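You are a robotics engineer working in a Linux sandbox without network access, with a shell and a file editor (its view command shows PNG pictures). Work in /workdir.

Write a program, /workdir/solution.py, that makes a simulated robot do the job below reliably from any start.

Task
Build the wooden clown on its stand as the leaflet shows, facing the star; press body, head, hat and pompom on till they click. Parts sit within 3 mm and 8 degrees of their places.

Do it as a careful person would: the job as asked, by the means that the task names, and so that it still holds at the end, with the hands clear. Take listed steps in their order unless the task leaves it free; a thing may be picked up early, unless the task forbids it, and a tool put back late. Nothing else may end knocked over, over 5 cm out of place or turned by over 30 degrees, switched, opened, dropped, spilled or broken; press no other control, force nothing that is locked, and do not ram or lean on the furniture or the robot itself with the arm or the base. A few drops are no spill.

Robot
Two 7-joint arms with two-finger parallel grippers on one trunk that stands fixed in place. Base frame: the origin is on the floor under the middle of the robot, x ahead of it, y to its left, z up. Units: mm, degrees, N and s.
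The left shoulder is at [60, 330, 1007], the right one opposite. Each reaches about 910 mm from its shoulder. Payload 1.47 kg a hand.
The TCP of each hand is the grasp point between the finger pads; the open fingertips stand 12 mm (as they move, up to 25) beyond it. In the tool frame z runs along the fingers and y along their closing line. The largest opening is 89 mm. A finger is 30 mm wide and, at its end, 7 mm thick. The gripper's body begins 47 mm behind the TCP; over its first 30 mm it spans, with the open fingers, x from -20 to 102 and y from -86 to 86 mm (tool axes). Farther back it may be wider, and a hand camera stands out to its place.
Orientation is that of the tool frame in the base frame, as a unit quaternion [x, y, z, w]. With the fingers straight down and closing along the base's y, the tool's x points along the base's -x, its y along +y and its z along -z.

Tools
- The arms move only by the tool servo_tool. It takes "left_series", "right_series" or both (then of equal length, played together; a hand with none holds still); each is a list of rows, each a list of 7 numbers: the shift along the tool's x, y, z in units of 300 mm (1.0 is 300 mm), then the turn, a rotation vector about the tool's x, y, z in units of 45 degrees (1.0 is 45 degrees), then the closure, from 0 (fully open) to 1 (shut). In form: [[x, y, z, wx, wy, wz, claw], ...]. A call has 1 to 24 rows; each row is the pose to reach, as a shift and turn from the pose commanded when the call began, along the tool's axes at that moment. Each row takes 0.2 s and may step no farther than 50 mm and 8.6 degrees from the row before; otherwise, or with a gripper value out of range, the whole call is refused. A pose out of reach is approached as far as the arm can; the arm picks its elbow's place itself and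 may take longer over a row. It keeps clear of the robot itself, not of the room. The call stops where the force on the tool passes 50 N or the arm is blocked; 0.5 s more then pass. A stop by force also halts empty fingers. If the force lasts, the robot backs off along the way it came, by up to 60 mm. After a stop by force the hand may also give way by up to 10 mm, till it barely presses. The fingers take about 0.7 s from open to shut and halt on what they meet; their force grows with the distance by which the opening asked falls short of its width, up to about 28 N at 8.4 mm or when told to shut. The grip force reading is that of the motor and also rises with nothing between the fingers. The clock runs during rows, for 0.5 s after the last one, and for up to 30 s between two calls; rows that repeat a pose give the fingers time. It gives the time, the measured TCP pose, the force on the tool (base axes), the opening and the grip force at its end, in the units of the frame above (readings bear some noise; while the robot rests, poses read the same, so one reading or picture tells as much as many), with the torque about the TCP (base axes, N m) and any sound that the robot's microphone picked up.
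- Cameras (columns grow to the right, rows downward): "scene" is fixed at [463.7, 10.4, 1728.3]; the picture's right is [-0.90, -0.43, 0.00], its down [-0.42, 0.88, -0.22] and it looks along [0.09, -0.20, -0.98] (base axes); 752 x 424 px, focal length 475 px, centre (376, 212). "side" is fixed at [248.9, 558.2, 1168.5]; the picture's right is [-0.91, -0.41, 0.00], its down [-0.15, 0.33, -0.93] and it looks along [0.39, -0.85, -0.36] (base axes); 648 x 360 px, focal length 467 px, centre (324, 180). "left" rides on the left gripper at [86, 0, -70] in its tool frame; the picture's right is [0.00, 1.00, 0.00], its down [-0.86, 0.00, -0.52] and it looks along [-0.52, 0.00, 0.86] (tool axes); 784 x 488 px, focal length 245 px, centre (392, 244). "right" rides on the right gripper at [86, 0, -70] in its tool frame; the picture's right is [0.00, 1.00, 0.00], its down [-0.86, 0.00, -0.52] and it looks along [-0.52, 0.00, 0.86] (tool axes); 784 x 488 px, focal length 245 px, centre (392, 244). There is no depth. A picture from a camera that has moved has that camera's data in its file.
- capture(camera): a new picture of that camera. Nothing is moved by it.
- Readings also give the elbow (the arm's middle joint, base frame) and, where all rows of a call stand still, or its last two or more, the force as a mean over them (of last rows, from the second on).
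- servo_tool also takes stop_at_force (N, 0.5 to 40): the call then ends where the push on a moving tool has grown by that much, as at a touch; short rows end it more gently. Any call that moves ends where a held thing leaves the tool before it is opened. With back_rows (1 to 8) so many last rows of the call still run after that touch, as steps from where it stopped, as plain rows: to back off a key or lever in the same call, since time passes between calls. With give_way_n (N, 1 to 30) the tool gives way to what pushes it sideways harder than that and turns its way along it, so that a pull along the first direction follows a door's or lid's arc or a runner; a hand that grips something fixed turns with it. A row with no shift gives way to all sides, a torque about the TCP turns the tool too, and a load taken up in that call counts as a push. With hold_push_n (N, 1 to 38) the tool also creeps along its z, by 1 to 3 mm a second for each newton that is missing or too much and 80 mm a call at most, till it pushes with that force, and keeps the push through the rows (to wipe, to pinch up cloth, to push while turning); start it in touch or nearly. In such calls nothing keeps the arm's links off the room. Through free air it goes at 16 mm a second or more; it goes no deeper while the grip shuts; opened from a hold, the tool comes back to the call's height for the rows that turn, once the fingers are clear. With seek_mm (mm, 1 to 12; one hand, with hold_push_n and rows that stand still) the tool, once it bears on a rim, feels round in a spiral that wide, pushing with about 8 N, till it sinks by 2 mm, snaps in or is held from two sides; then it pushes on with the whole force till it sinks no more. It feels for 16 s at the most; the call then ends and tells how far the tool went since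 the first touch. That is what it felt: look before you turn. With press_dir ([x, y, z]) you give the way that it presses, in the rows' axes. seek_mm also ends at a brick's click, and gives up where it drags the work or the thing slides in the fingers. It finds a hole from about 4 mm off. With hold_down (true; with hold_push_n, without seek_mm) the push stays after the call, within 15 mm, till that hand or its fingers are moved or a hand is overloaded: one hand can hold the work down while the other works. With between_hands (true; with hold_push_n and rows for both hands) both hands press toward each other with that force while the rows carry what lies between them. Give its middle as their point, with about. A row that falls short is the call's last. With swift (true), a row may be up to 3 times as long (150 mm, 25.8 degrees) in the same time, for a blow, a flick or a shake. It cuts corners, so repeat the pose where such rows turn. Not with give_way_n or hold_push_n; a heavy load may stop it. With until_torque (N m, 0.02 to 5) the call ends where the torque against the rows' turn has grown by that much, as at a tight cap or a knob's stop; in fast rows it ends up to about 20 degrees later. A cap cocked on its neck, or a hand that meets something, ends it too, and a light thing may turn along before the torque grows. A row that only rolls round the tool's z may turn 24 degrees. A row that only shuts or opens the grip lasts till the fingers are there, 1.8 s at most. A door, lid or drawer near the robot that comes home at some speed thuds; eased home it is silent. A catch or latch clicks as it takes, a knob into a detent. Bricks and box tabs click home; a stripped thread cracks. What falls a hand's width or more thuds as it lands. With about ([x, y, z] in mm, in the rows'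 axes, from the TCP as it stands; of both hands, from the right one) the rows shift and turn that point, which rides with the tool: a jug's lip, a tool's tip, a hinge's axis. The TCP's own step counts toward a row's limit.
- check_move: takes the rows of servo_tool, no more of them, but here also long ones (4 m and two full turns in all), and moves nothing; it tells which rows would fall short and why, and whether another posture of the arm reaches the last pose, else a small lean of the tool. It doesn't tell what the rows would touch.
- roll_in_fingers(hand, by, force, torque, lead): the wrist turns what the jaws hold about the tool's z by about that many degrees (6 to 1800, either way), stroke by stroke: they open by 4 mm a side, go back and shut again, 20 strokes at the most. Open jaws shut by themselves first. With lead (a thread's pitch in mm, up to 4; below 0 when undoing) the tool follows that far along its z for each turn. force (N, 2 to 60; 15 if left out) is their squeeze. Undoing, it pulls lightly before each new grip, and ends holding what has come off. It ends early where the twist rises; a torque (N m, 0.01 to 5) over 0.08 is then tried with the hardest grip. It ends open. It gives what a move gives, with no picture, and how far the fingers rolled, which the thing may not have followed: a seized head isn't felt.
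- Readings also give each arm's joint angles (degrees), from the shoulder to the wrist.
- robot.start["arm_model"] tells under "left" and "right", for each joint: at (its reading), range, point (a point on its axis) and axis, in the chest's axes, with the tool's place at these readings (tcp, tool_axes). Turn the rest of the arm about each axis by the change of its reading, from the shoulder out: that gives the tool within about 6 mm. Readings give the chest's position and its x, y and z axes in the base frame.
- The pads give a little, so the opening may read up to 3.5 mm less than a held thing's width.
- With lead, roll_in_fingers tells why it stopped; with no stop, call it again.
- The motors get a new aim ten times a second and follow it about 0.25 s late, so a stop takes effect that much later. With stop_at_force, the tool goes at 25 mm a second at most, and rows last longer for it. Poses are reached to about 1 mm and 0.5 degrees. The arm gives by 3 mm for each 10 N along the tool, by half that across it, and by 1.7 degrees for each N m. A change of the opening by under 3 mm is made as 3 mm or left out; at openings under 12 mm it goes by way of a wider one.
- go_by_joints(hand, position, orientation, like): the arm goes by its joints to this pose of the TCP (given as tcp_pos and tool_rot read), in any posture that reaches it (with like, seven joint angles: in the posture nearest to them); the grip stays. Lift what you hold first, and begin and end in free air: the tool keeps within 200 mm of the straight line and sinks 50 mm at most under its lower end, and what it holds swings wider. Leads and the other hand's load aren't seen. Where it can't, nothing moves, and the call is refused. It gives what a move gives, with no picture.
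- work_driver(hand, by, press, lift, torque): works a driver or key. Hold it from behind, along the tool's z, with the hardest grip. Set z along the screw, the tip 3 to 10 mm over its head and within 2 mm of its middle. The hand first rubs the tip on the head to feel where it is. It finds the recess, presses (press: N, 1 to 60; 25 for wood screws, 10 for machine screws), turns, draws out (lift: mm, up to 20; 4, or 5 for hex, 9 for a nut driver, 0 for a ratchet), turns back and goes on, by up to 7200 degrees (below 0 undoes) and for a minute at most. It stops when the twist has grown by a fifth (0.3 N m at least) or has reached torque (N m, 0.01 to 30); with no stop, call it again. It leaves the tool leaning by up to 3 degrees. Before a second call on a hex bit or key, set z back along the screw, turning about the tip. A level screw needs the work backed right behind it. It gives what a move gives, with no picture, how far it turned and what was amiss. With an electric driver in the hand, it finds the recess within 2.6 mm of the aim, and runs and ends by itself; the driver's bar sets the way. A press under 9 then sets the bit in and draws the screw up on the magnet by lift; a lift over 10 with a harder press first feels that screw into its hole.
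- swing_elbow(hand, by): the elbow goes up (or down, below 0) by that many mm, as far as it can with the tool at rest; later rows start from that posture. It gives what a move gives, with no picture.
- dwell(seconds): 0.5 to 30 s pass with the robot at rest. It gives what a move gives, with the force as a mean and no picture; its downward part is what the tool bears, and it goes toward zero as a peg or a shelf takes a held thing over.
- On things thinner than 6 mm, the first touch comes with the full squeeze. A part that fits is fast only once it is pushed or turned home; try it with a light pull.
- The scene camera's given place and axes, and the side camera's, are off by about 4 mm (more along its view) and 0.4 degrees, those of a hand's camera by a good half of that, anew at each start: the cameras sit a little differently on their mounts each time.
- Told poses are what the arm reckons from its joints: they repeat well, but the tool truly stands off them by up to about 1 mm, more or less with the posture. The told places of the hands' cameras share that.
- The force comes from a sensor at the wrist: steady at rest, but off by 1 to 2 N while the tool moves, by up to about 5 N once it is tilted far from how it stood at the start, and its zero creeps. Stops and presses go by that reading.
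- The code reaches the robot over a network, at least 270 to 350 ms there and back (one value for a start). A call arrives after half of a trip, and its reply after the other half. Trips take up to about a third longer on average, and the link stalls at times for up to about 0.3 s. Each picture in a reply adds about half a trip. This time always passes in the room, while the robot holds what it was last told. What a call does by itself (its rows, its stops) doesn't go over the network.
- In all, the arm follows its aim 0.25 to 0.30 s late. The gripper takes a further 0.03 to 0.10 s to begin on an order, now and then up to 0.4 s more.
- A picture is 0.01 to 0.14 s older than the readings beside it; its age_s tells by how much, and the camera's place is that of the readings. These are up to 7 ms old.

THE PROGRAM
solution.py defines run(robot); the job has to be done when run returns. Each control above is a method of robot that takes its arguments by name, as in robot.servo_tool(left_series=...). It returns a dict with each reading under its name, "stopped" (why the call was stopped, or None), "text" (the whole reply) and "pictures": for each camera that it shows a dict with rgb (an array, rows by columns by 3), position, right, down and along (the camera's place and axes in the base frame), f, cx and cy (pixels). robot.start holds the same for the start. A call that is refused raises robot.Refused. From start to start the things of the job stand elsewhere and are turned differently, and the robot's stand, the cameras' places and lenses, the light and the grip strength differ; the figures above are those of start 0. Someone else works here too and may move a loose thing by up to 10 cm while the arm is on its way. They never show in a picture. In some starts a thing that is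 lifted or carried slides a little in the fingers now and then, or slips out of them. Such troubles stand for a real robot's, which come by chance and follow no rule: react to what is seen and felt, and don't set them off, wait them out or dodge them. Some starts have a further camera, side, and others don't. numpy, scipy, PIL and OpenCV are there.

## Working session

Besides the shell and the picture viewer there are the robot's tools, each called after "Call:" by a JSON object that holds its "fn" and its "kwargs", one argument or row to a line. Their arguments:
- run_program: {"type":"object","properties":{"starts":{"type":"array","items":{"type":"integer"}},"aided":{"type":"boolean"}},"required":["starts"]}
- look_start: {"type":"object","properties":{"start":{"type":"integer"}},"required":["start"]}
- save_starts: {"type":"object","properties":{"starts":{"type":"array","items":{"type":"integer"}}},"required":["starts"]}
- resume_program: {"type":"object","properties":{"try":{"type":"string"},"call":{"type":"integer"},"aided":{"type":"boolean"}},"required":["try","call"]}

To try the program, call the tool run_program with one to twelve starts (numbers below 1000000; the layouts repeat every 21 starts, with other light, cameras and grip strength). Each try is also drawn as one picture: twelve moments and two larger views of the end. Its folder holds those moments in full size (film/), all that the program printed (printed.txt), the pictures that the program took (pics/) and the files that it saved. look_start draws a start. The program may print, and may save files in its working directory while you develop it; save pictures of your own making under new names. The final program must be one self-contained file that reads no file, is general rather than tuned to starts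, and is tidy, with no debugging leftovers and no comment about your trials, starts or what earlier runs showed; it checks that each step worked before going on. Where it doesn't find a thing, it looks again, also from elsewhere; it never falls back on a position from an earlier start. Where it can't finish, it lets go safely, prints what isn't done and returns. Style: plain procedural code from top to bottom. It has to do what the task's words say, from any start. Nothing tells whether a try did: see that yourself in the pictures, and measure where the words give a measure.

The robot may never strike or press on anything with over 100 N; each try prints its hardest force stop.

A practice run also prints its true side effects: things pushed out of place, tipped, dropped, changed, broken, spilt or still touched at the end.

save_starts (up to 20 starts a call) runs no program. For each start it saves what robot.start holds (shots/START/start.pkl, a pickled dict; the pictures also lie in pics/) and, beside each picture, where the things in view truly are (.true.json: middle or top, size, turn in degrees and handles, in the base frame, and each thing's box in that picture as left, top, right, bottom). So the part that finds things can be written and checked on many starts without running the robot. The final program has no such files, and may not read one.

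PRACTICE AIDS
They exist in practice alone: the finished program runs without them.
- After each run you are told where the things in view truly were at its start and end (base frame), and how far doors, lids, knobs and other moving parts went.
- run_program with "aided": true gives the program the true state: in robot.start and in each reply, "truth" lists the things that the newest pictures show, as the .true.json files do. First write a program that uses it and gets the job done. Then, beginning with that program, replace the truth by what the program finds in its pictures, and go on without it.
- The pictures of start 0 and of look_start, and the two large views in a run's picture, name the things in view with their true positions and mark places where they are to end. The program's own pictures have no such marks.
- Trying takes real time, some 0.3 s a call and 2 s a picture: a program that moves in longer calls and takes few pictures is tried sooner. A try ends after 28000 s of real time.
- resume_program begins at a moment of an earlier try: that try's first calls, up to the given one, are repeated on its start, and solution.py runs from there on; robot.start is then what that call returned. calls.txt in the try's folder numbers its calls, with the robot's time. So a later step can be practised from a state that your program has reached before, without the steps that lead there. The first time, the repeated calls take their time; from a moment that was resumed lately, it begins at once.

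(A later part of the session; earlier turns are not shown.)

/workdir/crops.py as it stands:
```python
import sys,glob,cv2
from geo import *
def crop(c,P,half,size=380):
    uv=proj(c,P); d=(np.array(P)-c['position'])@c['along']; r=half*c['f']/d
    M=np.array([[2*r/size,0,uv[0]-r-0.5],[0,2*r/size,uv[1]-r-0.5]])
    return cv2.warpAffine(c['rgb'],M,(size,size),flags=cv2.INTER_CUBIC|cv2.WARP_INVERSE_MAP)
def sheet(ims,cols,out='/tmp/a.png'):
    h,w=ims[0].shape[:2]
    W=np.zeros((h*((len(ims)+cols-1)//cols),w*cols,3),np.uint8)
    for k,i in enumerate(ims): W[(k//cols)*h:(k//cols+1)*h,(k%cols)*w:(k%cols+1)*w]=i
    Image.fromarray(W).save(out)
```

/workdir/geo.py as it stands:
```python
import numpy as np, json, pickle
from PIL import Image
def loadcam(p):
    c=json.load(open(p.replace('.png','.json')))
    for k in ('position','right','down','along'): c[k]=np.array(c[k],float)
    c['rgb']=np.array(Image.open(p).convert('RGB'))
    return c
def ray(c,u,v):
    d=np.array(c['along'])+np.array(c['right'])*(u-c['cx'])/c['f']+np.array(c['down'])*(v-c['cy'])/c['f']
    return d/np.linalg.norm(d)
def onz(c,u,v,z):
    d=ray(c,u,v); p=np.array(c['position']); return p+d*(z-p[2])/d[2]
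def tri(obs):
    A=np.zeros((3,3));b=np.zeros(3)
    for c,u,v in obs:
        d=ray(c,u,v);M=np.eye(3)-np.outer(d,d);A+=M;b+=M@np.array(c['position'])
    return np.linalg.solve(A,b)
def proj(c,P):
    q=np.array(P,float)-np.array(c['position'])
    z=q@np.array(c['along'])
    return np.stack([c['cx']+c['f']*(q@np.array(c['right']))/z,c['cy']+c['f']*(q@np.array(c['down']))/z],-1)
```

```bash
cd /workdir; grep -vE "^(left_|right_|chest|time|stops|hardest|right joints|left joints)" runs/006_start12/printed.txt | cut -c1-235 | sed 's/ q \[[^]]*\]//' | head -130
```

```text
left goto dt 3.9 err [0.  0.2 0.1] 0.02 dq [-0.1  0.1  0.   0.   0.1 -0.1 -0.2] None
right goto dt 4.3 err [ 0.  -0.1 -0.6] 0.03 dq [-1.6 -0.   2.5  0.1  4.9 -0.3 -3.7] None
right goto dt 3.0 err [ 0.  -0.5 -0.6] 0.14 dq [-0.5  0.   0.7 -0.1  1.9  0.2 -1.8] None
[0, 0, 0] right t 42.2 at [ 700.1 -144.7  899.7] err [ 0.1  0.3 -0.3] 0.14 F [-0.1, 0.1, 0.2] w 88.9 0.1 None []
   hold right t 43.7 at [ 700.1 -144.7  899.7] err [ 0.1  0.3 -0.3] 0.14 F [-0.2, 0.0, 0.3] w 88.9 0.0 None []
[0.5, 0, 0] right t 44.7 at [ 700.1 -144.7  899.7] err [-0.4  0.3 -0.3] 0.14 F [0.0, 0.2, 0.2] w 88.9 0.0 None []
   hold right t 46.2 at [ 700.1 -144.7  899.7] err [-0.4  0.3 -0.3] 0.14 F [-0.1, 0.1, 0.4] w 88.9 0.1 None []
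[0, 0.5, 0] right t 47.3 at [ 700.1 -144.7  899.7] err [-0.4 -0.2 -0.3] 0.14 F [0.0, 0.2, 0.3] w 88.9 0.1 None []
   hold right t 48.8 at [ 700.1 -144.7  899.7] err [-0.4 -0.2 -0.3] 0.14 F [0.1, 0.0, 0.4] w 88.9 0.0 None []
[0, 0, -0.5] right t 49.9 at [ 700.1 -144.7  899.7] err [-0.4 -0.2  0.2] 0.14 F [0.0, 0.2, 0.3] w 88.9 0.1 None []
   hold right t 51.5 at [ 700.1 -144.7  899.7] err [-0.4 -0.2  0.2] 0.14 F [0.0, 0.2, 0.1] w 88.9 0.1 None []
[-1, 0, 0] right t 52.5 at [ 699.2 -144.8  899.9] err [-0.3 -0.3  0.4] 0.14 F [0.4, 0.1, 0.1] w 88.9 0.1 None []
   hold right t 54.0 at [ 699.1 -144.8  899.8] err [-0.4 -0.3  0.3] 0.14 F [0.3, 0.0, 0.1] w 88.9 0.1 None []
[0, -1, 0] right t 55.0 at [ 699.1 -145.5  899.8] err [-0.4  0.   0.3] 0.14 F [-0.1, 0.2, -0.2] w 88.9 0.1 None []
   hold right t 56.5 at [ 699.2 -145.8  899.9] err [-0.3 -0.3  0.4] 0.14 F [-0.1, -0.1, -0.1] w 88.9 0.0 None []
[0, 0, -5] right t 57.6 at [ 699.1 -145.6  894.6] err [-0.4 -0.1  0.1] 0.14 F [-0.3, -0.1, 0.5] w 88.9 0.1 None []
   hold right t 59.2 at [ 699.1 -145.6  894.5] err [-0.4 -0.1  0. ] 0.14 F [-0.2, 0.0, 0.4] w 88.9 0.1 None []
[0, 0, -5] right t 60.2 at [ 699.2 -145.8  889.3] err [-0.3 -0.3 -0.2] 0.14 F [-0.1, 0.0, -0.2] w 88.9 0.0 None []
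   hold right t 61.6 at [ 699.2 -145.7  889.4] err [-0.3 -0.2 -0.1] 0.14 F [-0.3, -0.1, -0.1] w 88.9 0.1 None []
[0, 0, -10] right t 62.9 at [ 699.3 -145.6  879.5] err [-0.2 -0.1  0. ] 0.14 F [0.0, 0.1, 0.1] w 88.9 0.1 None []
   hold right t 64.5 at [ 699.2 -145.7  879.3] err [-0.3 -0.2 -0.2] 0.14 F [-0.1, 0.0, 0.2] w 88.9 0.0 None []
[0.3, 0, 0] right t 65.7 at [ 699.2 -145.6  879.3] err [-0.6 -0.1 -0.2] 0.14 F [0.0, 0.0, 0.2] w 88.9 0.0 None []
   hold right t 67.2 at [ 699.2 -145.6  879.3] err [-0.6 -0.1 -0.2] 0.14 F [0.0, 0.2, 0.2] w 88.9 0.2 None []
[0, 0.3, 0] right t 68.3 at [ 699.2 -145.6  879.3] err [-0.6 -0.4 -0.2] 0.14 F [0.0, 0.0, 0.2] w 88.9 0.0 None []
   hold right t 69.7 at [ 699.2 -145.6  879.3] err [-0.6 -0.4 -0.2] 0.14 F [0.0, 0.1, 0.2] w 88.9 0.2 None []
[0, 0, -20] right t 71.3 at [ 699.6 -144.6  859.2] err [-0.2  0.6 -0.3] 0.14 F [0.1, 0.1, -0.3] w 88.9 0.0 None []
   hold right t 72.8 at [ 699.6 -144.8  859.4] err [-0.2  0.4 -0.1] 0.14 F [-0.1, 0.2, 0.1] w 88.9 0.0 None []
[0, 0, 10] right t 74.1 at [ 699.7 -144.9  869.2] err [-0.1  0.3 -0.3] 0.14 F [0.0, 0.3, 0.1] w 88.9 0.1 None []
   hold right t 75.7 at [ 699.8 -144.9  869.2] err [ 0.   0.3 -0.3] 0.14 F [0.0, 0.0, 0.3] w 88.9 0.0 None []
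right goto dt 1.4 err [-0.1  0.4  0.6] 0.14 dq [-0.3 -0.1  0.7  0.   2.5  0.  -2.2] None
right t 78.3 at [ 680.  -150.   850.7] err [0.  0.  0.7] 0.14 F [0.0, -0.2, -0.1] w 88.9 0.1 None []
right t 80.3 at [ 680.2 -150.3  919.6] err [ 0.2 -0.3 -0.4] 0.14 F [0.1, 0.1, -0.3] w 88.9 0.2 None []
right goto dt 3.7 err [-0.6  0.2 -0.2] 0.07 dq [ 66.1  52.9 -75.    8.9 -12.3  28.4  89.8] None
right t 85.3 at [ 600.2 -150.8  830.2] err [ 0.2 -0.8  0.2] 0.15 F [-0.4, 0.0, 0.0] w 88.9 0.0 None []
right t 88.0 at [ 599.7 -149.5  899.2] err [-0.3  0.5 -0.8] 0.13 F [0.1, 0.2, 0.1] w 88.9 0.0 None []
right goto dt 5.9 err [ 14.4  71.  -10.2] 6.29 dq [ 20.7 -13.3 -10.6  -6.5   2.   -6.3  13.2] stopped (right hand): the arm was blocked (forearm on something outside); the commanded pose is now the measured one
the right forearm leant on something, up to 76 N
stopped (right hand): the arm was blocked (forearm on something outside); the commanded pose is now the measured one
right t 96.0 at [ 641.7 -151.   821. ] err [11.7 64.  -9. ] 6.36 F [0.0, 0.3, 0.5] w 88.9 0.1 None []
right t 98.8 at [ 639.8 -156.6  834.5] err [  9.8  58.4 -65.5] 5.53 F [0.1, 0.0, 0.1] w 88.9 0.1 stopped in row 2 (right hand): the arm was blocked (forearm on something outside); the c
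the right forearm leant on something, up to 27 N
stopped in row 2 (right hand): the arm was blocked (forearm on something outside); the commanded pose is now the measured one
right goto dt 5.2 err [-0.6  0.2 -0.5] 0.04 dq [-1.6 -0.   1.9  0.2 -0.4  0.6  0. ] None
right t 105.2 at [619.5 -79.6 869.7] err [-0.5  0.4 -0.3] 0.22 F [-0.3, 0.3, 0.3] w 88.9 0.0 None []
right t 107.5 at [619.7 -80.1 940.3] err [-0.3 -0.1  0.3] 0.04 F [0.3, -0.2, 0.1] w 88.9 0.0 None []
right goto dt 4.0 err [ 0.  -0.3 -0.6] 0.24 dq [ 0.1  0.2 -0.1 -0.  -0.  -0.4  0.1] None
right t 112.7 at [639.9  -9.6 900.3] err [-0.1  0.4  0.3] 0.33 F [0.3, -0.1, 0.2] w 88.9 0.0 None []
right t 114.9 at [640.3 -10.7 969.8] err [ 0.3 -0.7 -0.2] 0.15 F [-0.1, -0.1, -0.1] w 88.9 0.1 None []
right goto dt 2.0 err [-0.7 -0.4 -0.5] 0.03 dq [-0.2 -0.   0.3  0.2  0.8 -0.3 -0.7] None
left goto dt 4.8 err [ 0.   0.6 -0.2] 0.29 dq [-4.5  0.   4.5 -0.  -0.1 -0.4 -0.2] None
right goto dt 1.8 err [-0.5  0.3 -0.4] 0.07 dq [-5.8  0.   6.8  0.   4.  -0.2 -3.5] None
== hat {'name': 'clown hat', 'centre': [573.0, -162.0, 756.0], 'size': [29.0, 29.0, 33.0], 'yaw': 29.0, 'tilt': 0, 'foot_top_z': [740.0, 773.0]} 18.132864911074034
right t 150.1 at [ 566.8 -164.2  770.1] err [ 0.3 -0.1  0.5] 0.15 F [0.0, 0.0, 0.3] w 44.6 0.2 None []
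right t 153.0 at [ 566.8 -164.3  770.4] err [ 0.3 -0.2  0.8] 0.15 F [-0.5, -0.1, 2.1] w 28.4 28.1 None []
right t 155.5 at [ 565.9 -164.2  919.5] err [-0.6 -0.1 -0.1] 0.27 F [-0.4, 0.0, 0.5] w 28.4 28.3 None []
refused it found no way there; nothing moved
right goto dt 2.3 err [ 0.   0.1 -0.1] 0.15 dq [ 0.1  0.   0.4  0.   2.  -0.2 -1.6] None
right t 164.7 at [ 566.7 -164.3  770.2] err [ 0.2 -0.2 -0.4] 0.15 F [-0.5, 0.0, 0.8] w 28.4 27.8 None []
right goto dt 1.3 err [ 0.5  0.1 -0.1] 0.17 dq [ 0.8  0.1 -1.  -0.1 -0.5 -0.2  0.4] None
== bead {'name': 'striped leg bead', 'centre': [594.0, -215.0, 752.0], 'size': [26.0, 26.0, 24.0], 'yaw': -74.0, 'tilt': 0, 'foot_top_z': [740.0, 764.0]} 12.153364170253656
right t 175.3 at [ 587.5 -216.1  769.8] err [0.3 0.4 0.1] 0.17 F [-0.3, 0.0, 0.3] w 41.8 0.1 None []
right t 177.2 at [ 587.4 -216.1  769.8] err [0.2 0.4 0.1] 0.17 F [-0.3, -0.1, 0.4] w 25.6 27.9 None []
right t 179.6 at [ 586.4 -216.3  919.9] err [-0.8  0.2  0.2] 0.17 F [-0.2, 0.1, 0.1] w 25.6 27.9 None []
refused it found no way there; nothing moved
right goto dt 2.2 err [-0.5  0.3 -0.1] 0.17 dq [ 0.8 -0.  -0.7  0.1  0.1 -0.3 -0.3] None
right t 188.6 at [ 587.5 -216.8  771. ] err [ 0.3 -0.3  0.3] 0.24 F [0.0, 0.1, 0.4] w 25.6 27.1 None []
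right goto dt 2.8 err [ 0.7  0.4 -0.8] 0.23 dq [ 0.8  0.3 -1.  -0.1  0.5 -0.3 -0.1] None
== shoe {'name': 'clown shoe', 'centre': [776.0, -308.0, 747.0], 'size': [23.0, 41.0, 13.0], 'yaw': -132.0, 'tilt': 0, 'foot_top_z': [740.0, 753.0]} -42.0
right t 201.1 at [ 770.8 -303.7  769.9] err [ 0.  -0.4  0.2] 0.14 F [0.0, 0.2, 0.0] w 39.2 0.0 None []
right t 203.1 at [ 770.5 -303.1  769.5] err [-0.3  0.2 -0.2] 0.06 F [-0.1, -0.2, 0.4] w 20.9 27.7 None []
right t 205.7 at [ 771. -304.  920.] err [ 0.2 -0.7  0.3] 0.11 F [-0.2, 0.5, 0.5] w 20.9 27.7 None []
right goto dt 5.0 err [-0.2  1.   0.8] 0.2 dq [-4.2  0.   4.4  0.1 -0.7 -0.4  0.6] None
right goto dt 3.1 err [0.3 0.2 0.1] 0.13 dq [  46.1  -55.6  -53.3    4.5  189.7  121.4 -129.8] None
refused it found no way there; nothing moved
right t 247.4 at [ 764.1 -295.   780. ] err [-6.7  8.3  9.3] 3.77 F [-0.2, 0.1, 0.5] w 20.5 27.6 None []
right hand out of reach, approached as far as the arm can: row 13 (row 13: the arm is stretched; short by 15.0 mm and 4.0 degrees)
right goto dt 3.6 err [-0.3  0.3 -0.4] 0.25 dq [-1.7  0.1  2.8  0.1  4.6 -0.4 -4. ] None
== ruff {'name': 'neck ruff', 'centre': [626.0, -293.0, 744.0], 'size': [53.0, 53.0, 8.0], 'yaw': -80.0, 'tilt': 0, 'foot_top_z': [740.0, 748.0]} 3.7401621774319294
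right t 261.1 at [ 620.8 -293.4  767.7] err [-0.2 -0.1 -0. ] 0.37 F [0.0, 0.0, 0.5] w 68.8 0.0 None []
right t 263.2 at [ 620.9 -293.4  767.5] err [-0.1 -0.1 -0.2] 0.25 F [-0.1, 0.1, 0.7] w 52.9 27.8 None []
right t 265.9 at [ 620.5 -293.2  917.3] err [-0.5  0.1 -0.4] 0.25 F [-0.2, 0.1, -0.1] w 52.9 27.8 None []
refused it found no way there; nothing moved
right goto dt 2.4 err [-0.2  0.  -0.5] 0.25 dq [ 1.   0.1 -0.5  0.2  1.8 -0.5 -1.4] None
right t 275.1 at [ 620.9 -293.   768.4] err [-0.1  0.3 -0.3] 0.25 F [-0.1, -0.1, 0.6] w 52.9 27.9 None []
right goto dt 2.8 err [ 0.1 -1.1  0.1] 0.17 dq [-0.1 -0.1 -0.1  0.3  0.1 -0.3 -0.1] None
== pompom {'name': 'pompom', 'centre': [693.0, -51.0, 748.0], 'size': [17.0, 17.0, 16.0], 'yaw': 95.0, 'tilt': 0, 'foot_top_z': [740.0, 756.0]} 0
right t 289.3 at [693.6 -51.2 770.2] err [ 0.1 -0.2 -0.4] 0.17 F [-0.1, 0.0, 0.7] w 32.8 0.1 None []
right t 291.1 at [693.7 -51.2 770.5] err [ 0.2 -0.2 -0.1] 0.17 F [-0.1, -0.1, 0.8] w 16.9 28.0 None []
right t 294.5 at [693.1 -50.4 919.6] err [-0.4  0.6 -1. ] 0.21 F [-0.1, 0.0, 0.6] w 16.9 28.1 None []
right goto dt 4.3 err [0.1 0.  0.1] 0.21 dq [-3.4  0.   3.6  0.  -0.8 -0.2  0.3] None
right goto dt 3.7 err [-0.1 -0.2 -0.2] 0.25 dq [  45.1  -51.8  -51.6    5.3  190.2  124.2 -133.5] None
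refused it found no way there; nothing moved
right t 330.1 at [692.7 -51.3 771.1] err [-0.8 -0.3 -0.5] 0.2 F [0.2, -1.0, -0.1] w 16.9 27.9 None []
right hand out of reach, approached as far as the arm can: row 2 (row 2: the arm is stretched; short by 9.0 mm and 0.0 degrees)
right goto dt 3.6 err [ 0.1 -1.2 -0.7] 0.28 dq [ 0.4 -0.  -0.6  0.2  0.  -0.1  0.1] None
== balloon {'name': 'wooden balloon', 'centre': [725.0, 17.0, 801.0], 'size': [27.0, 27.0, 115.0], 'yaw': -90.0, 'tilt': 5, 'foot_top_z': [742.0, 860.0]} 27.555756012683812
right t 343.3 at [723.9  14.1 863.5] err [0.  0.3 0.4] 0.19 F [-0.1, -0.2, 0.3] w 42.5 0.0 None []
right t 345.4 at [723.8  14.  863.2] err [-0.1  0.2  0.1] 0.12 F [-0.1, 0.0, 0.3] w 26.6 28.2 None []
right t 348.0 at [ 723.9   14.3 1012.8] err [ 0.   0.5 -0.3] 0.12 F [-0.1, -0.2, 0.8] w 26.6 28.8 None []
right goto dt 3.0 err [-0.5 -0.2  0.4] 0.26 dq [-0.9 -0.2  0.8  0.2  0.5 -0.3 -0.5] None
right goto dt 3.2 err [ 0.2 -0.6  0.3] 0.23 dq [ 3.2 -0.1 -3.2  0.1  0.4  0.2  0.1] None
refused it found no way there; nothing moved
right t 380.1 at [721.1  10.8 875.1] err [-2.8 -3.  11. ] 2.06 F [-0.1, 0.0, 0.6] w 26.6 28.2 stopped in row 9 (right hand): the force on the tool changed by as much as was asked; the co
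stopped in row 9 (right hand): the force on the tool changed by as much as was asked; the commanded pose now lies on the row's line, as far along as the tool got
right hand out of reach, approached as far as the arm can: row 3 (row 3: the arm is stretched; short by 41.0 mm and 0.0 degrees)
right goto dt 5.9 err [0.3 0.4 0.3] 0.11 dq [ 0.6  0.2 -0.8 -0.3  0.7  0.  -0.5] None
== arm {'name': 'clown arm', 'centre': [747.0, -229.0, 745.0], 'size': [52.0, 16.0, 25.0], 'yaw': 134.0, 'tilt': 67, 'foot_top_z': [731.0, 760.0]} -46.0
right t 395.4 at [ 747.8 -229.3  770.8] err [0.4 0.1 0.2] 0.21 F [-0.1, 0.1, 0.2] w 32.0 0.1 None []
right t 397.4 at [ 747.7 -229.3  771.1] err [0.3 0.1 0.5] 0.21 F [-0.4, 0.1, 0.8] w 13.7 27.4 None []
right t 400.0 at [ 747.3 -229.2  921. ] err [-0.1  0.2  0.4] 0.11 F [0.4, -0.1, 0.7] w 13.7 28.5 None []
right goto dt 4.1 err [-0.   0.6 -0.1] 0.27 dq [-2.2  0.   2.5  0.2 -0.8 -0.4  0.6] None
right goto dt 3.7 err [-0.1 -1.3 -0.8] 0.23 dq [-2.7  0.1  2.7  0.1 -0.  -0.2 -0.4] None
refused it found no way there; nothing moved
right t 436.2 at [ 732.6 -214.3  797.3] err [-14.8  15.1  25.7] 11.36 F [-0.1, 0.5, 0.2] w 13.7 28.1 None []
right hand out of reach, approached as far as the arm can: row 14 (row 14: the arm is stretched; short by 11.0 mm and 4.0 degrees)
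right hand out of reach, approached as far as the arm can: row 1 (row 1: the arm is stretched; short by 0.0 mm and 6.0 degrees)
right hand out of reach, approached as far as the arm can: row 1 (row 1: the arm is stretched; short by 37.0 mm and 4.0 degrees)
right goto dt 4.7 err [-0.3 -0.4 -0.5] 0.24 dq [ 0.3 -0.  -0.4  0.2  0.5 -0.4 -0.5] None
== body {'name': 'clown body', 'centre': [654.0, -451.0, 759.0], 'size': [57.0, 38.0, 76.0], 'yaw': -116.0, 'tilt': 90, 'foot_top_z': [740.0, 778.0]} -26.0
right t 449.6 at [ 664.5 -455.8  772.7] err [-0.1  0.4 -0.5] 0.24 F [-0.3, -0.4, 0.5] w 72.4 0.0 None []
right t 451.5 at [ 664.5 -455.7  773.1] err [-0.1  0.5 -0.1] 0.24 F [-0.4, -0.4, 0.4] w 56.9 28.6 None []
right t 453.9 at [ 664.  -456.   922.3] err [-0.6  0.2 -0.9] 0.22 F [0.1, -0.3, -0.2] w 56.9 27.8 None []
right goto dt 2.7 err [0.  1.1 0.9] 0.22 dq [-0.8 -0.1  1.  -0.  -0.4 -0.1  0.2] None
right goto dt 3.9 err [-0.4 -0.1 -0.3] 0.2 dq [  30.1  -38.3  -33.7    7.9  189.   133.1 -148.6] None
refused it found no way there; nothing moved
right t 495.2 at [ 664.7 -451.5  779.1] err [0.1 4.7 4.9] 1.42 F [0.4, -0.8, 2.3] w 56.9 27.8 stopped in row 16 (right hand): the force on the tool changed by as much as was asked; the 
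stopped in row 16 (right hand): the force on the tool changed by as much as was asked; the commanded pose now lies on the row's line, as far along as the tool got
```

```bash
cd /workdir; ls runs/006_start12/*side*.png; python3 - <<'E'
from crops import *
ims=[]
for n,half in (('hat',30),('bead',25),('shoe',32),('ruff',36),('pompom',20),('balloon',75),('arm',36),('body',55)):
    for j in range(2):
        try: c=loadcam(f'runs/006_start12/{n}_side{j}.png')
        except: continue
        ims.append(crop(c,[620,-60,1020-(15 if n=='balloon' else 0)],half,400))
sheet(ims,4)
E
```

```text
runs/006_start12/arm_side0.png
runs/006_start12/arm_side1.png
runs/006_start12/balloon_side0.png
runs/006_start12/balloon_side1.png
runs/006_start12/body_side0.png
runs/006_start12/body_side1.png
runs/006_start12/pompom_side0.png
runs/006_start12/pompom_side1.png
runs/006_start12/shoe_side0.png
runs/006_start12/shoe_side1.png
```

View /tmp/a.png

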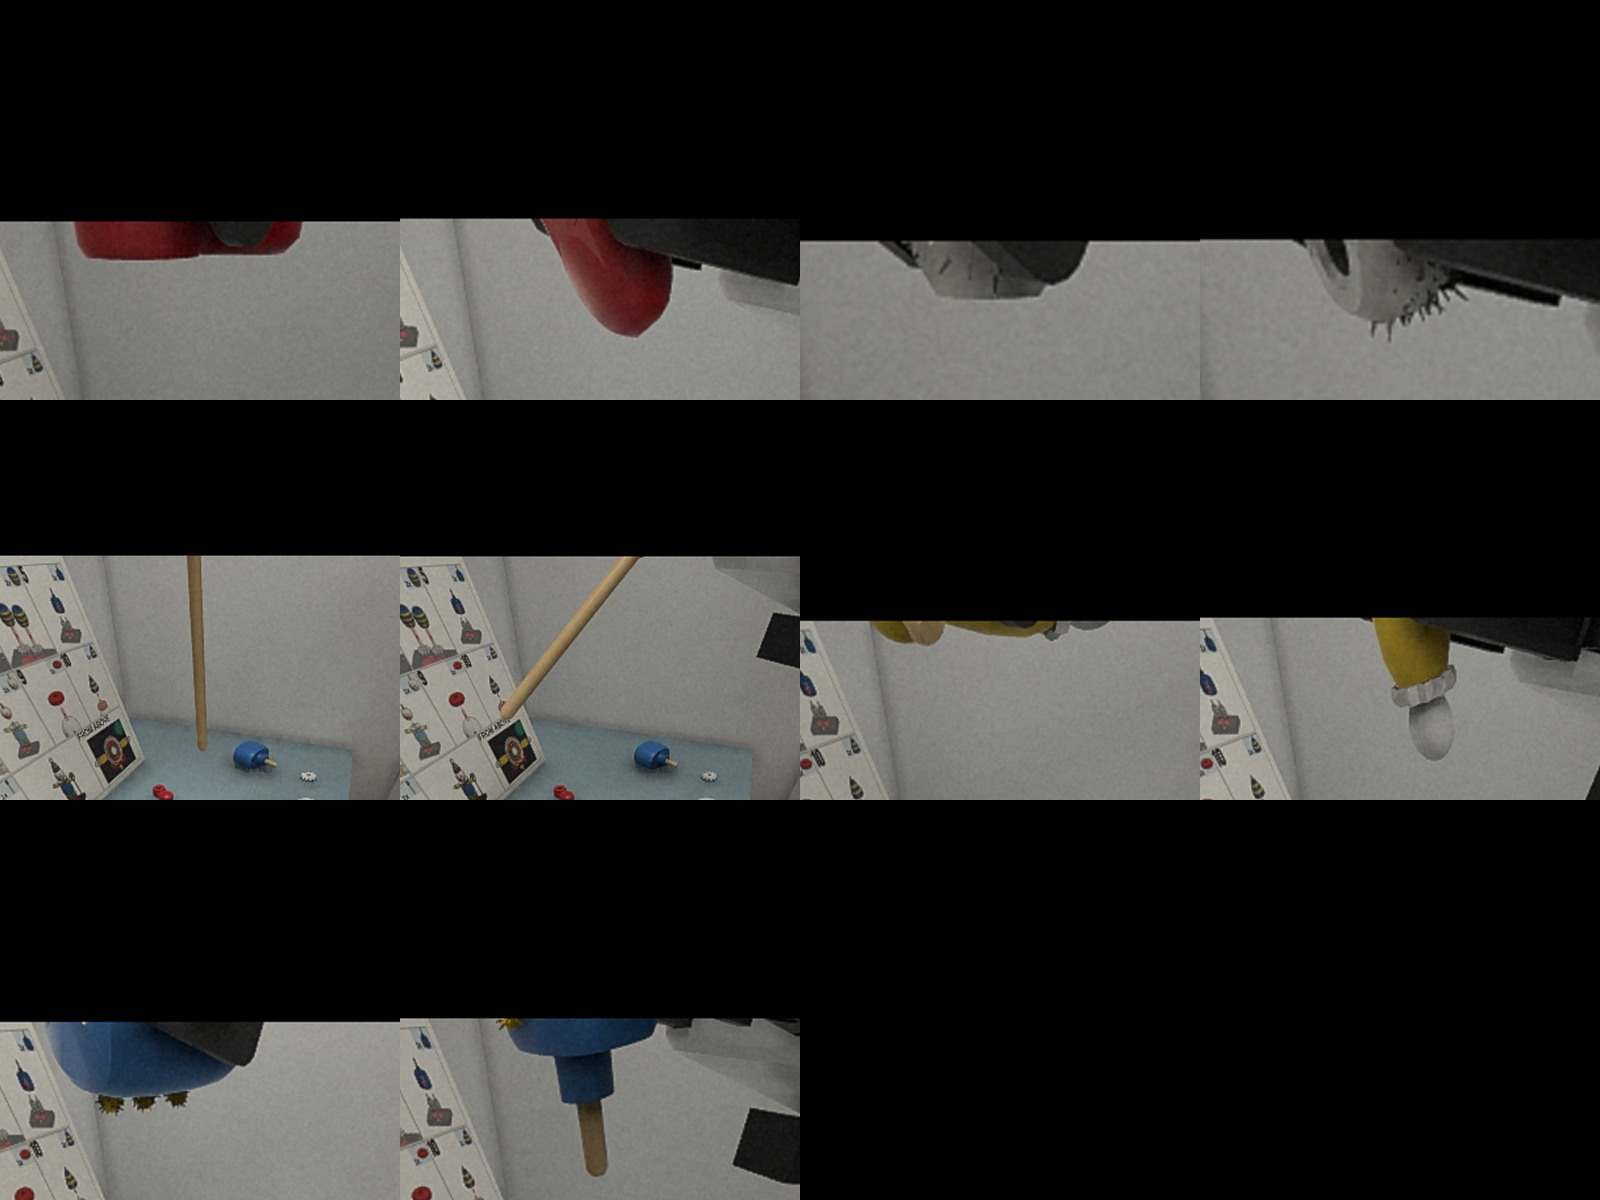

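```bash
cd /workdir; ls; cat kin.py lib0.py lib1.py geo.py crops.py mont.py
```

```text
ba_dev.py
crops.py
e1.py
e2.py
e3.py
e4.py
e5.py
geo.py
kin.py
lib0.py
lib1.py
mont.py
pics
runs
shots
show_truth.py
solution.py
start0
import numpy as np
from scipy.spatial.transform import Rotation as Rot
ARM={}
def load_arms(start):
    for h in('left','right'):
        m=start['arm_model'][h]; c=np.array(start['chest position'])
        ax=np.array(m['axis'],float); ax/=np.linalg.norm(ax,axis=1)[:,None]
        T=np.eye(4); T[:3,:3]=Rot.from_matrix(np.array(m['tool_axes']).T).as_matrix(); T[:3,3]=np.array(m['tcp'])+c
        K=np.array([np.cross(np.eye(3),a) for a in ax])
        ARM[h]=dict(at=np.array(m['at']),axis=ax,point=np.array(m['point'])+c,T=T,K=K,K2=K@K,lo=np.array(m['range'])[:,0],hi=np.array(m['range'])[:,1])
def fk(h,q):
    a=ARM[h]; q=np.atleast_2d(q); n=len(q)
    d=np.radians(q-a['at']); R=np.tile(np.eye(3),(n,1,1)); t=np.zeros((n,3))
    P=np.zeros((n,7,3));W=np.zeros((n,7,3))
    for i in range(7):
        P[:,i]=R@a['point'][i]+t; W[:,i]=R@a['axis'][i]
        R=R@(np.eye(3)+np.sin(d[:,i])[:,None,None]*a['K'][i]+(1-np.cos(d[:,i]))[:,None,None]*a['K2'][i])
        t=P[:,i]-R@a['point'][i]
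    T=np.tile(np.eye(4),(n,1,1)); T[:,:3,:3]=R@a['T'][:3,:3]; T[:,:3,3]=R@a['T'][:3,3]+t
    return T,P,W
def ik(h,T,q0=None,iters=40,pull=0.3):
    a=ARM[h]; T=T.reshape(-1,4,4); n=len(T)
    if q0 is None:
        s=1 if h=='right' else -1
        d=T[:,:3,3]-200*T[:,:3,2]-a['point'][0]
        az=np.degrees(np.arctan2(d[:,1],d[:,0]))
        q=np.tile([0.,30,0,80,0,45,0],(n,1)); q[:,0]=s*az
        T0=fk(h,q)[0]; D=np.swapaxes(T0[:,:3,:3],1,2)@T[:,:3,:3]
        T1,P,W=fk(h,q); sg=np.sign(np.sum(W[:,6]*T1[:,:3,2],1))
        q[:,6]=np.clip(sg*np.degrees(np.arctan2(D[:,1,0]-D[:,0,1],D[:,0,0]+D[:,1,1])),-165,165)
    else: q=np.array(np.broadcast_to(q0,(n,7)),float)
    for it in range(iters):
        F,P,W=fk(h,q)
        e=np.concatenate([(T[:,:3,3]-F[:,:3,3])/250,Rot.from_matrix(T[:,:3,:3]@np.swapaxes(F[:,:3,:3],1,2)).as_rotvec()],1)
        J=np.swapaxes(np.concatenate([np.cross(W,F[:,None,:3,3]-P)/250,W],2),1,2)
        Ji=np.swapaxes(J,1,2)@np.linalg.inv(J@np.swapaxes(J,1,2)+np.eye(6)*(0.01 if it<iters-8 else 1e-4))
        z=np.zeros((n,7))
        if it<iters-8: z[:,2]=-pull*np.radians(q[:,2]); z[:,4]=-0.3*pull*np.radians(q[:,4])
        dq=np.degrees((Ji@(e-(J@z[...,None])[...,0])[...,None])[...,0]+z)
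        dq*=np.minimum(1,20/(np.abs(dq).max(1)+1e-9))[:,None]
        lo=a['lo']+5; lo[3]=33
        q=np.clip(q+dq,lo,a['hi']-5)
    F=fk(h,q)[0]
    ok=(np.linalg.norm(T[:,:3,3]-F[:,:3,3],axis=1)<1)&(np.linalg.norm(T[:,:3,:3]-F[:,:3,:3],axis=(1,2))<0.01)
    return q,ok
def aim(az,tilt,roll=0):
    return Rot.from_euler('ZYZ',[az,-tilt,0],degrees=True).as_matrix()@np.diag([1.,-1,-1])@Rot.from_euler('z',roll,degrees=True).as_matrix()
def frame(p,R=np.eye(3)):
    T=np.eye(4);T[:3,:3]=R;T[:3,3]=p;return T
import numpy as np, pickle, json
from scipy.spatial.transform import Rotation as Rot
from PIL import Image
S={}
def setup(robot):
    S['robot']=robot; S['last']=robot.start; S['n']=0
    S['grip']={'left':0.0,'right':0.0}
    S['cmd']={h:pose(h) for h in('left','right')}
def pose(h):
    r=S['last']; return np.array(r[h+'_tcp_pos'],float), Rot.from_quat(r[h+'_tool_rot']).as_matrix()
def down(yaw=0,tilt=0):
    R0=np.diag([-1.,1,-1])
    return Rot.from_euler('z',yaw,degrees=True).as_matrix()@Rot.from_euler('y',-tilt,degrees=True).as_matrix()@R0
def move(h,p,R=None,grip=None,step=45,ang=8,hold=0,verbose=True,**kw):
    p=np.array(p,float)
    p0,R0=S['cmd'][h]
    if R is None: R=R0
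    if grip is not None: S['grip'][h]=grip
    rv=Rot.from_matrix(R0.T@R).as_rotvec()
    n=int(max(1,np.ceil(np.linalg.norm(p-p0)/step),np.ceil(np.degrees(np.linalg.norm(rv))/ang)))
    way=[(p0+(p-p0)*i/n,R0@Rot.from_rotvec(rv*i/n).as_matrix()) for i in range(1,n+1)]+[(p,R)]*hold
    while way:
        part,way=way[:24],way[24:]
        pc,Rc=S['cmd'][h]
        rows=[[*map(float,Rc.T@(q-pc)/300),*map(float,np.degrees(Rot.from_matrix(Rc.T@Q).as_rotvec())/45),float(S['grip'][h])] for q,Q in part]
        r=S['robot'].servo_tool(**{h+'_series':rows},**kw); S['last']=r
        S['cmd'][h]=part[-1]
        pm,Rm=pose(h)
        e=np.linalg.norm(pm-part[-1][0]); ea=np.degrees(Rot.from_matrix(Rm.T@part[-1][1]).magnitude())
        if verbose: print(h,'t',r['time'],'at',pm,'err',np.round(pm-part[-1][0],1),round(ea,2),'F',r[h+'_force'],'w',r[h+'_width'],r[h+'_grasp_force'],'q',r[h+'_joint angles'],r['stopped'],list(r['pictures']))
        if r['stopped'] or e>8 or ea>4:
            print(r['text'])
            S['cmd'][h]=(pm,Rm); break
    return r
def snap(cam,name=None):
    r=S['robot'].capture(camera=cam)
    c=r['pictures'][cam]
    if name:
        Image.fromarray(c['rgb']).save(name+'.png')
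        d={k:(np.array(v).tolist()) for k,v in c.items() if k!='rgb'}
        if 'truth' in r: d['truth']=r['truth']
        for h in('left','right'):
            for k in ('_tcp_pos','_tool_rot','_width'):
                d[h+k]=S['last'][h+k]
        json.dump(d,open(name+'.json','w'))
    return c
def joints(h): return np.array(S['last'][h+'_joint angles'])
def goto(h,p,R,q0=None,verbose=True):
    q,ok=ik(h,frame(p,R),q0)
    if not ok[0]:
        print('no ik',h,p); return False
    t0=S['last']['time']
    try: r=S['robot'].go_by_joints(hand=h,position=[float(v) for v in p],orientation=Rot.from_matrix(R).as_quat().tolist(),like=q[0].tolist())
    except S['robot'].Refused as e:
        print('refused',e); return False
    S['last']=r; S['cmd'][h]=(np.array(p,float),R)
    pm,Rm=pose(h)
    if verbose: print(h,'goto dt',round(r['time']-t0,1),'err',np.round(pm-p,1),round(np.degrees(Rot.from_matrix(Rm.T@R).magnitude()),2),'dq',np.round(joints(h)-q[0],1),r['stopped'])
    if r['stopped']: print(r['text'])
    return True
def truth(robot):
    T=robot.start['truth']; return T
import numpy as np, json, pickle
from PIL import Image
def loadcam(p):
    c=json.load(open(p.replace('.png','.json')))
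    for k in ('position','right','down','along'): c[k]=np.array(c[k],float)
    c['rgb']=np.array(Image.open(p).convert('RGB'))
    return c
def ray(c,u,v):
    d=np.array(c['along'])+np.array(c['right'])*(u-c['cx'])/c['f']+np.array(c['down'])*(v-c['cy'])/c['f']
    return d/np.linalg.norm(d)
def onz(c,u,v,z):
    d=ray(c,u,v); p=np.array(c['position']); return p+d*(z-p[2])/d[2]
def tri(obs):
    A=np.zeros((3,3));b=np.zeros(3)
    for c,u,v in obs:
        d=ray(c,u,v);M=np.eye(3)-np.outer(d,d);A+=M;b+=M@np.array(c['position'])
    return np.linalg.solve(A,b)
def proj(c,P):
    q=np.array(P,float)-np.array(c['position'])
    z=q@np.array(c['along'])
    return np.stack([c['cx']+c['f']*(q@np.array(c['right']))/z,c['cy']+c['f']*(q@np.array(c['down']))/z],-1)
import sys,glob,cv2
from geo import *
def crop(c,P,half,size=380):
    uv=proj(c,P); d=(np.array(P)-c['position'])@c['along']; r=half*c['f']/d
    M=np.array([[2*r/size,0,uv[0]-r-0.5],[0,2*r/size,uv[1]-r-0.5]])
    return cv2.warpAffine(c['rgb'],M,(size,size),flags=cv2.INTER_CUBIC|cv2.WARP_INVERSE_MAP)
def sheet(ims,cols,out='/tmp/a.png'):
    h,w=ims[0].shape[:2]
    W=np.zeros((h*((len(ims)+cols-1)//cols),w*cols,3),np.uint8)
    for k,i in enumerate(ims): W[(k//cols)*h:(k//cols+1)*h,(k%cols)*w:(k%cols+1)*w]=i
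    Image.fromarray(W).save(out)
import sys
from PIL import Image
out=sys.argv[1]; cols=int(sys.argv[2]); fs=sys.argv[3:]
ims=[Image.open(f).convert('RGB') for f in fs]
w=max(i.width for i in ims);h=max(i.height for i in ims)
W=Image.new('RGB',(w*cols,h*((len(ims)+cols-1)//cols)))
for k,i in enumerate(ims): W.paste(i,((k%cols)*w,(k//cols)*h))
W.save(out)
```

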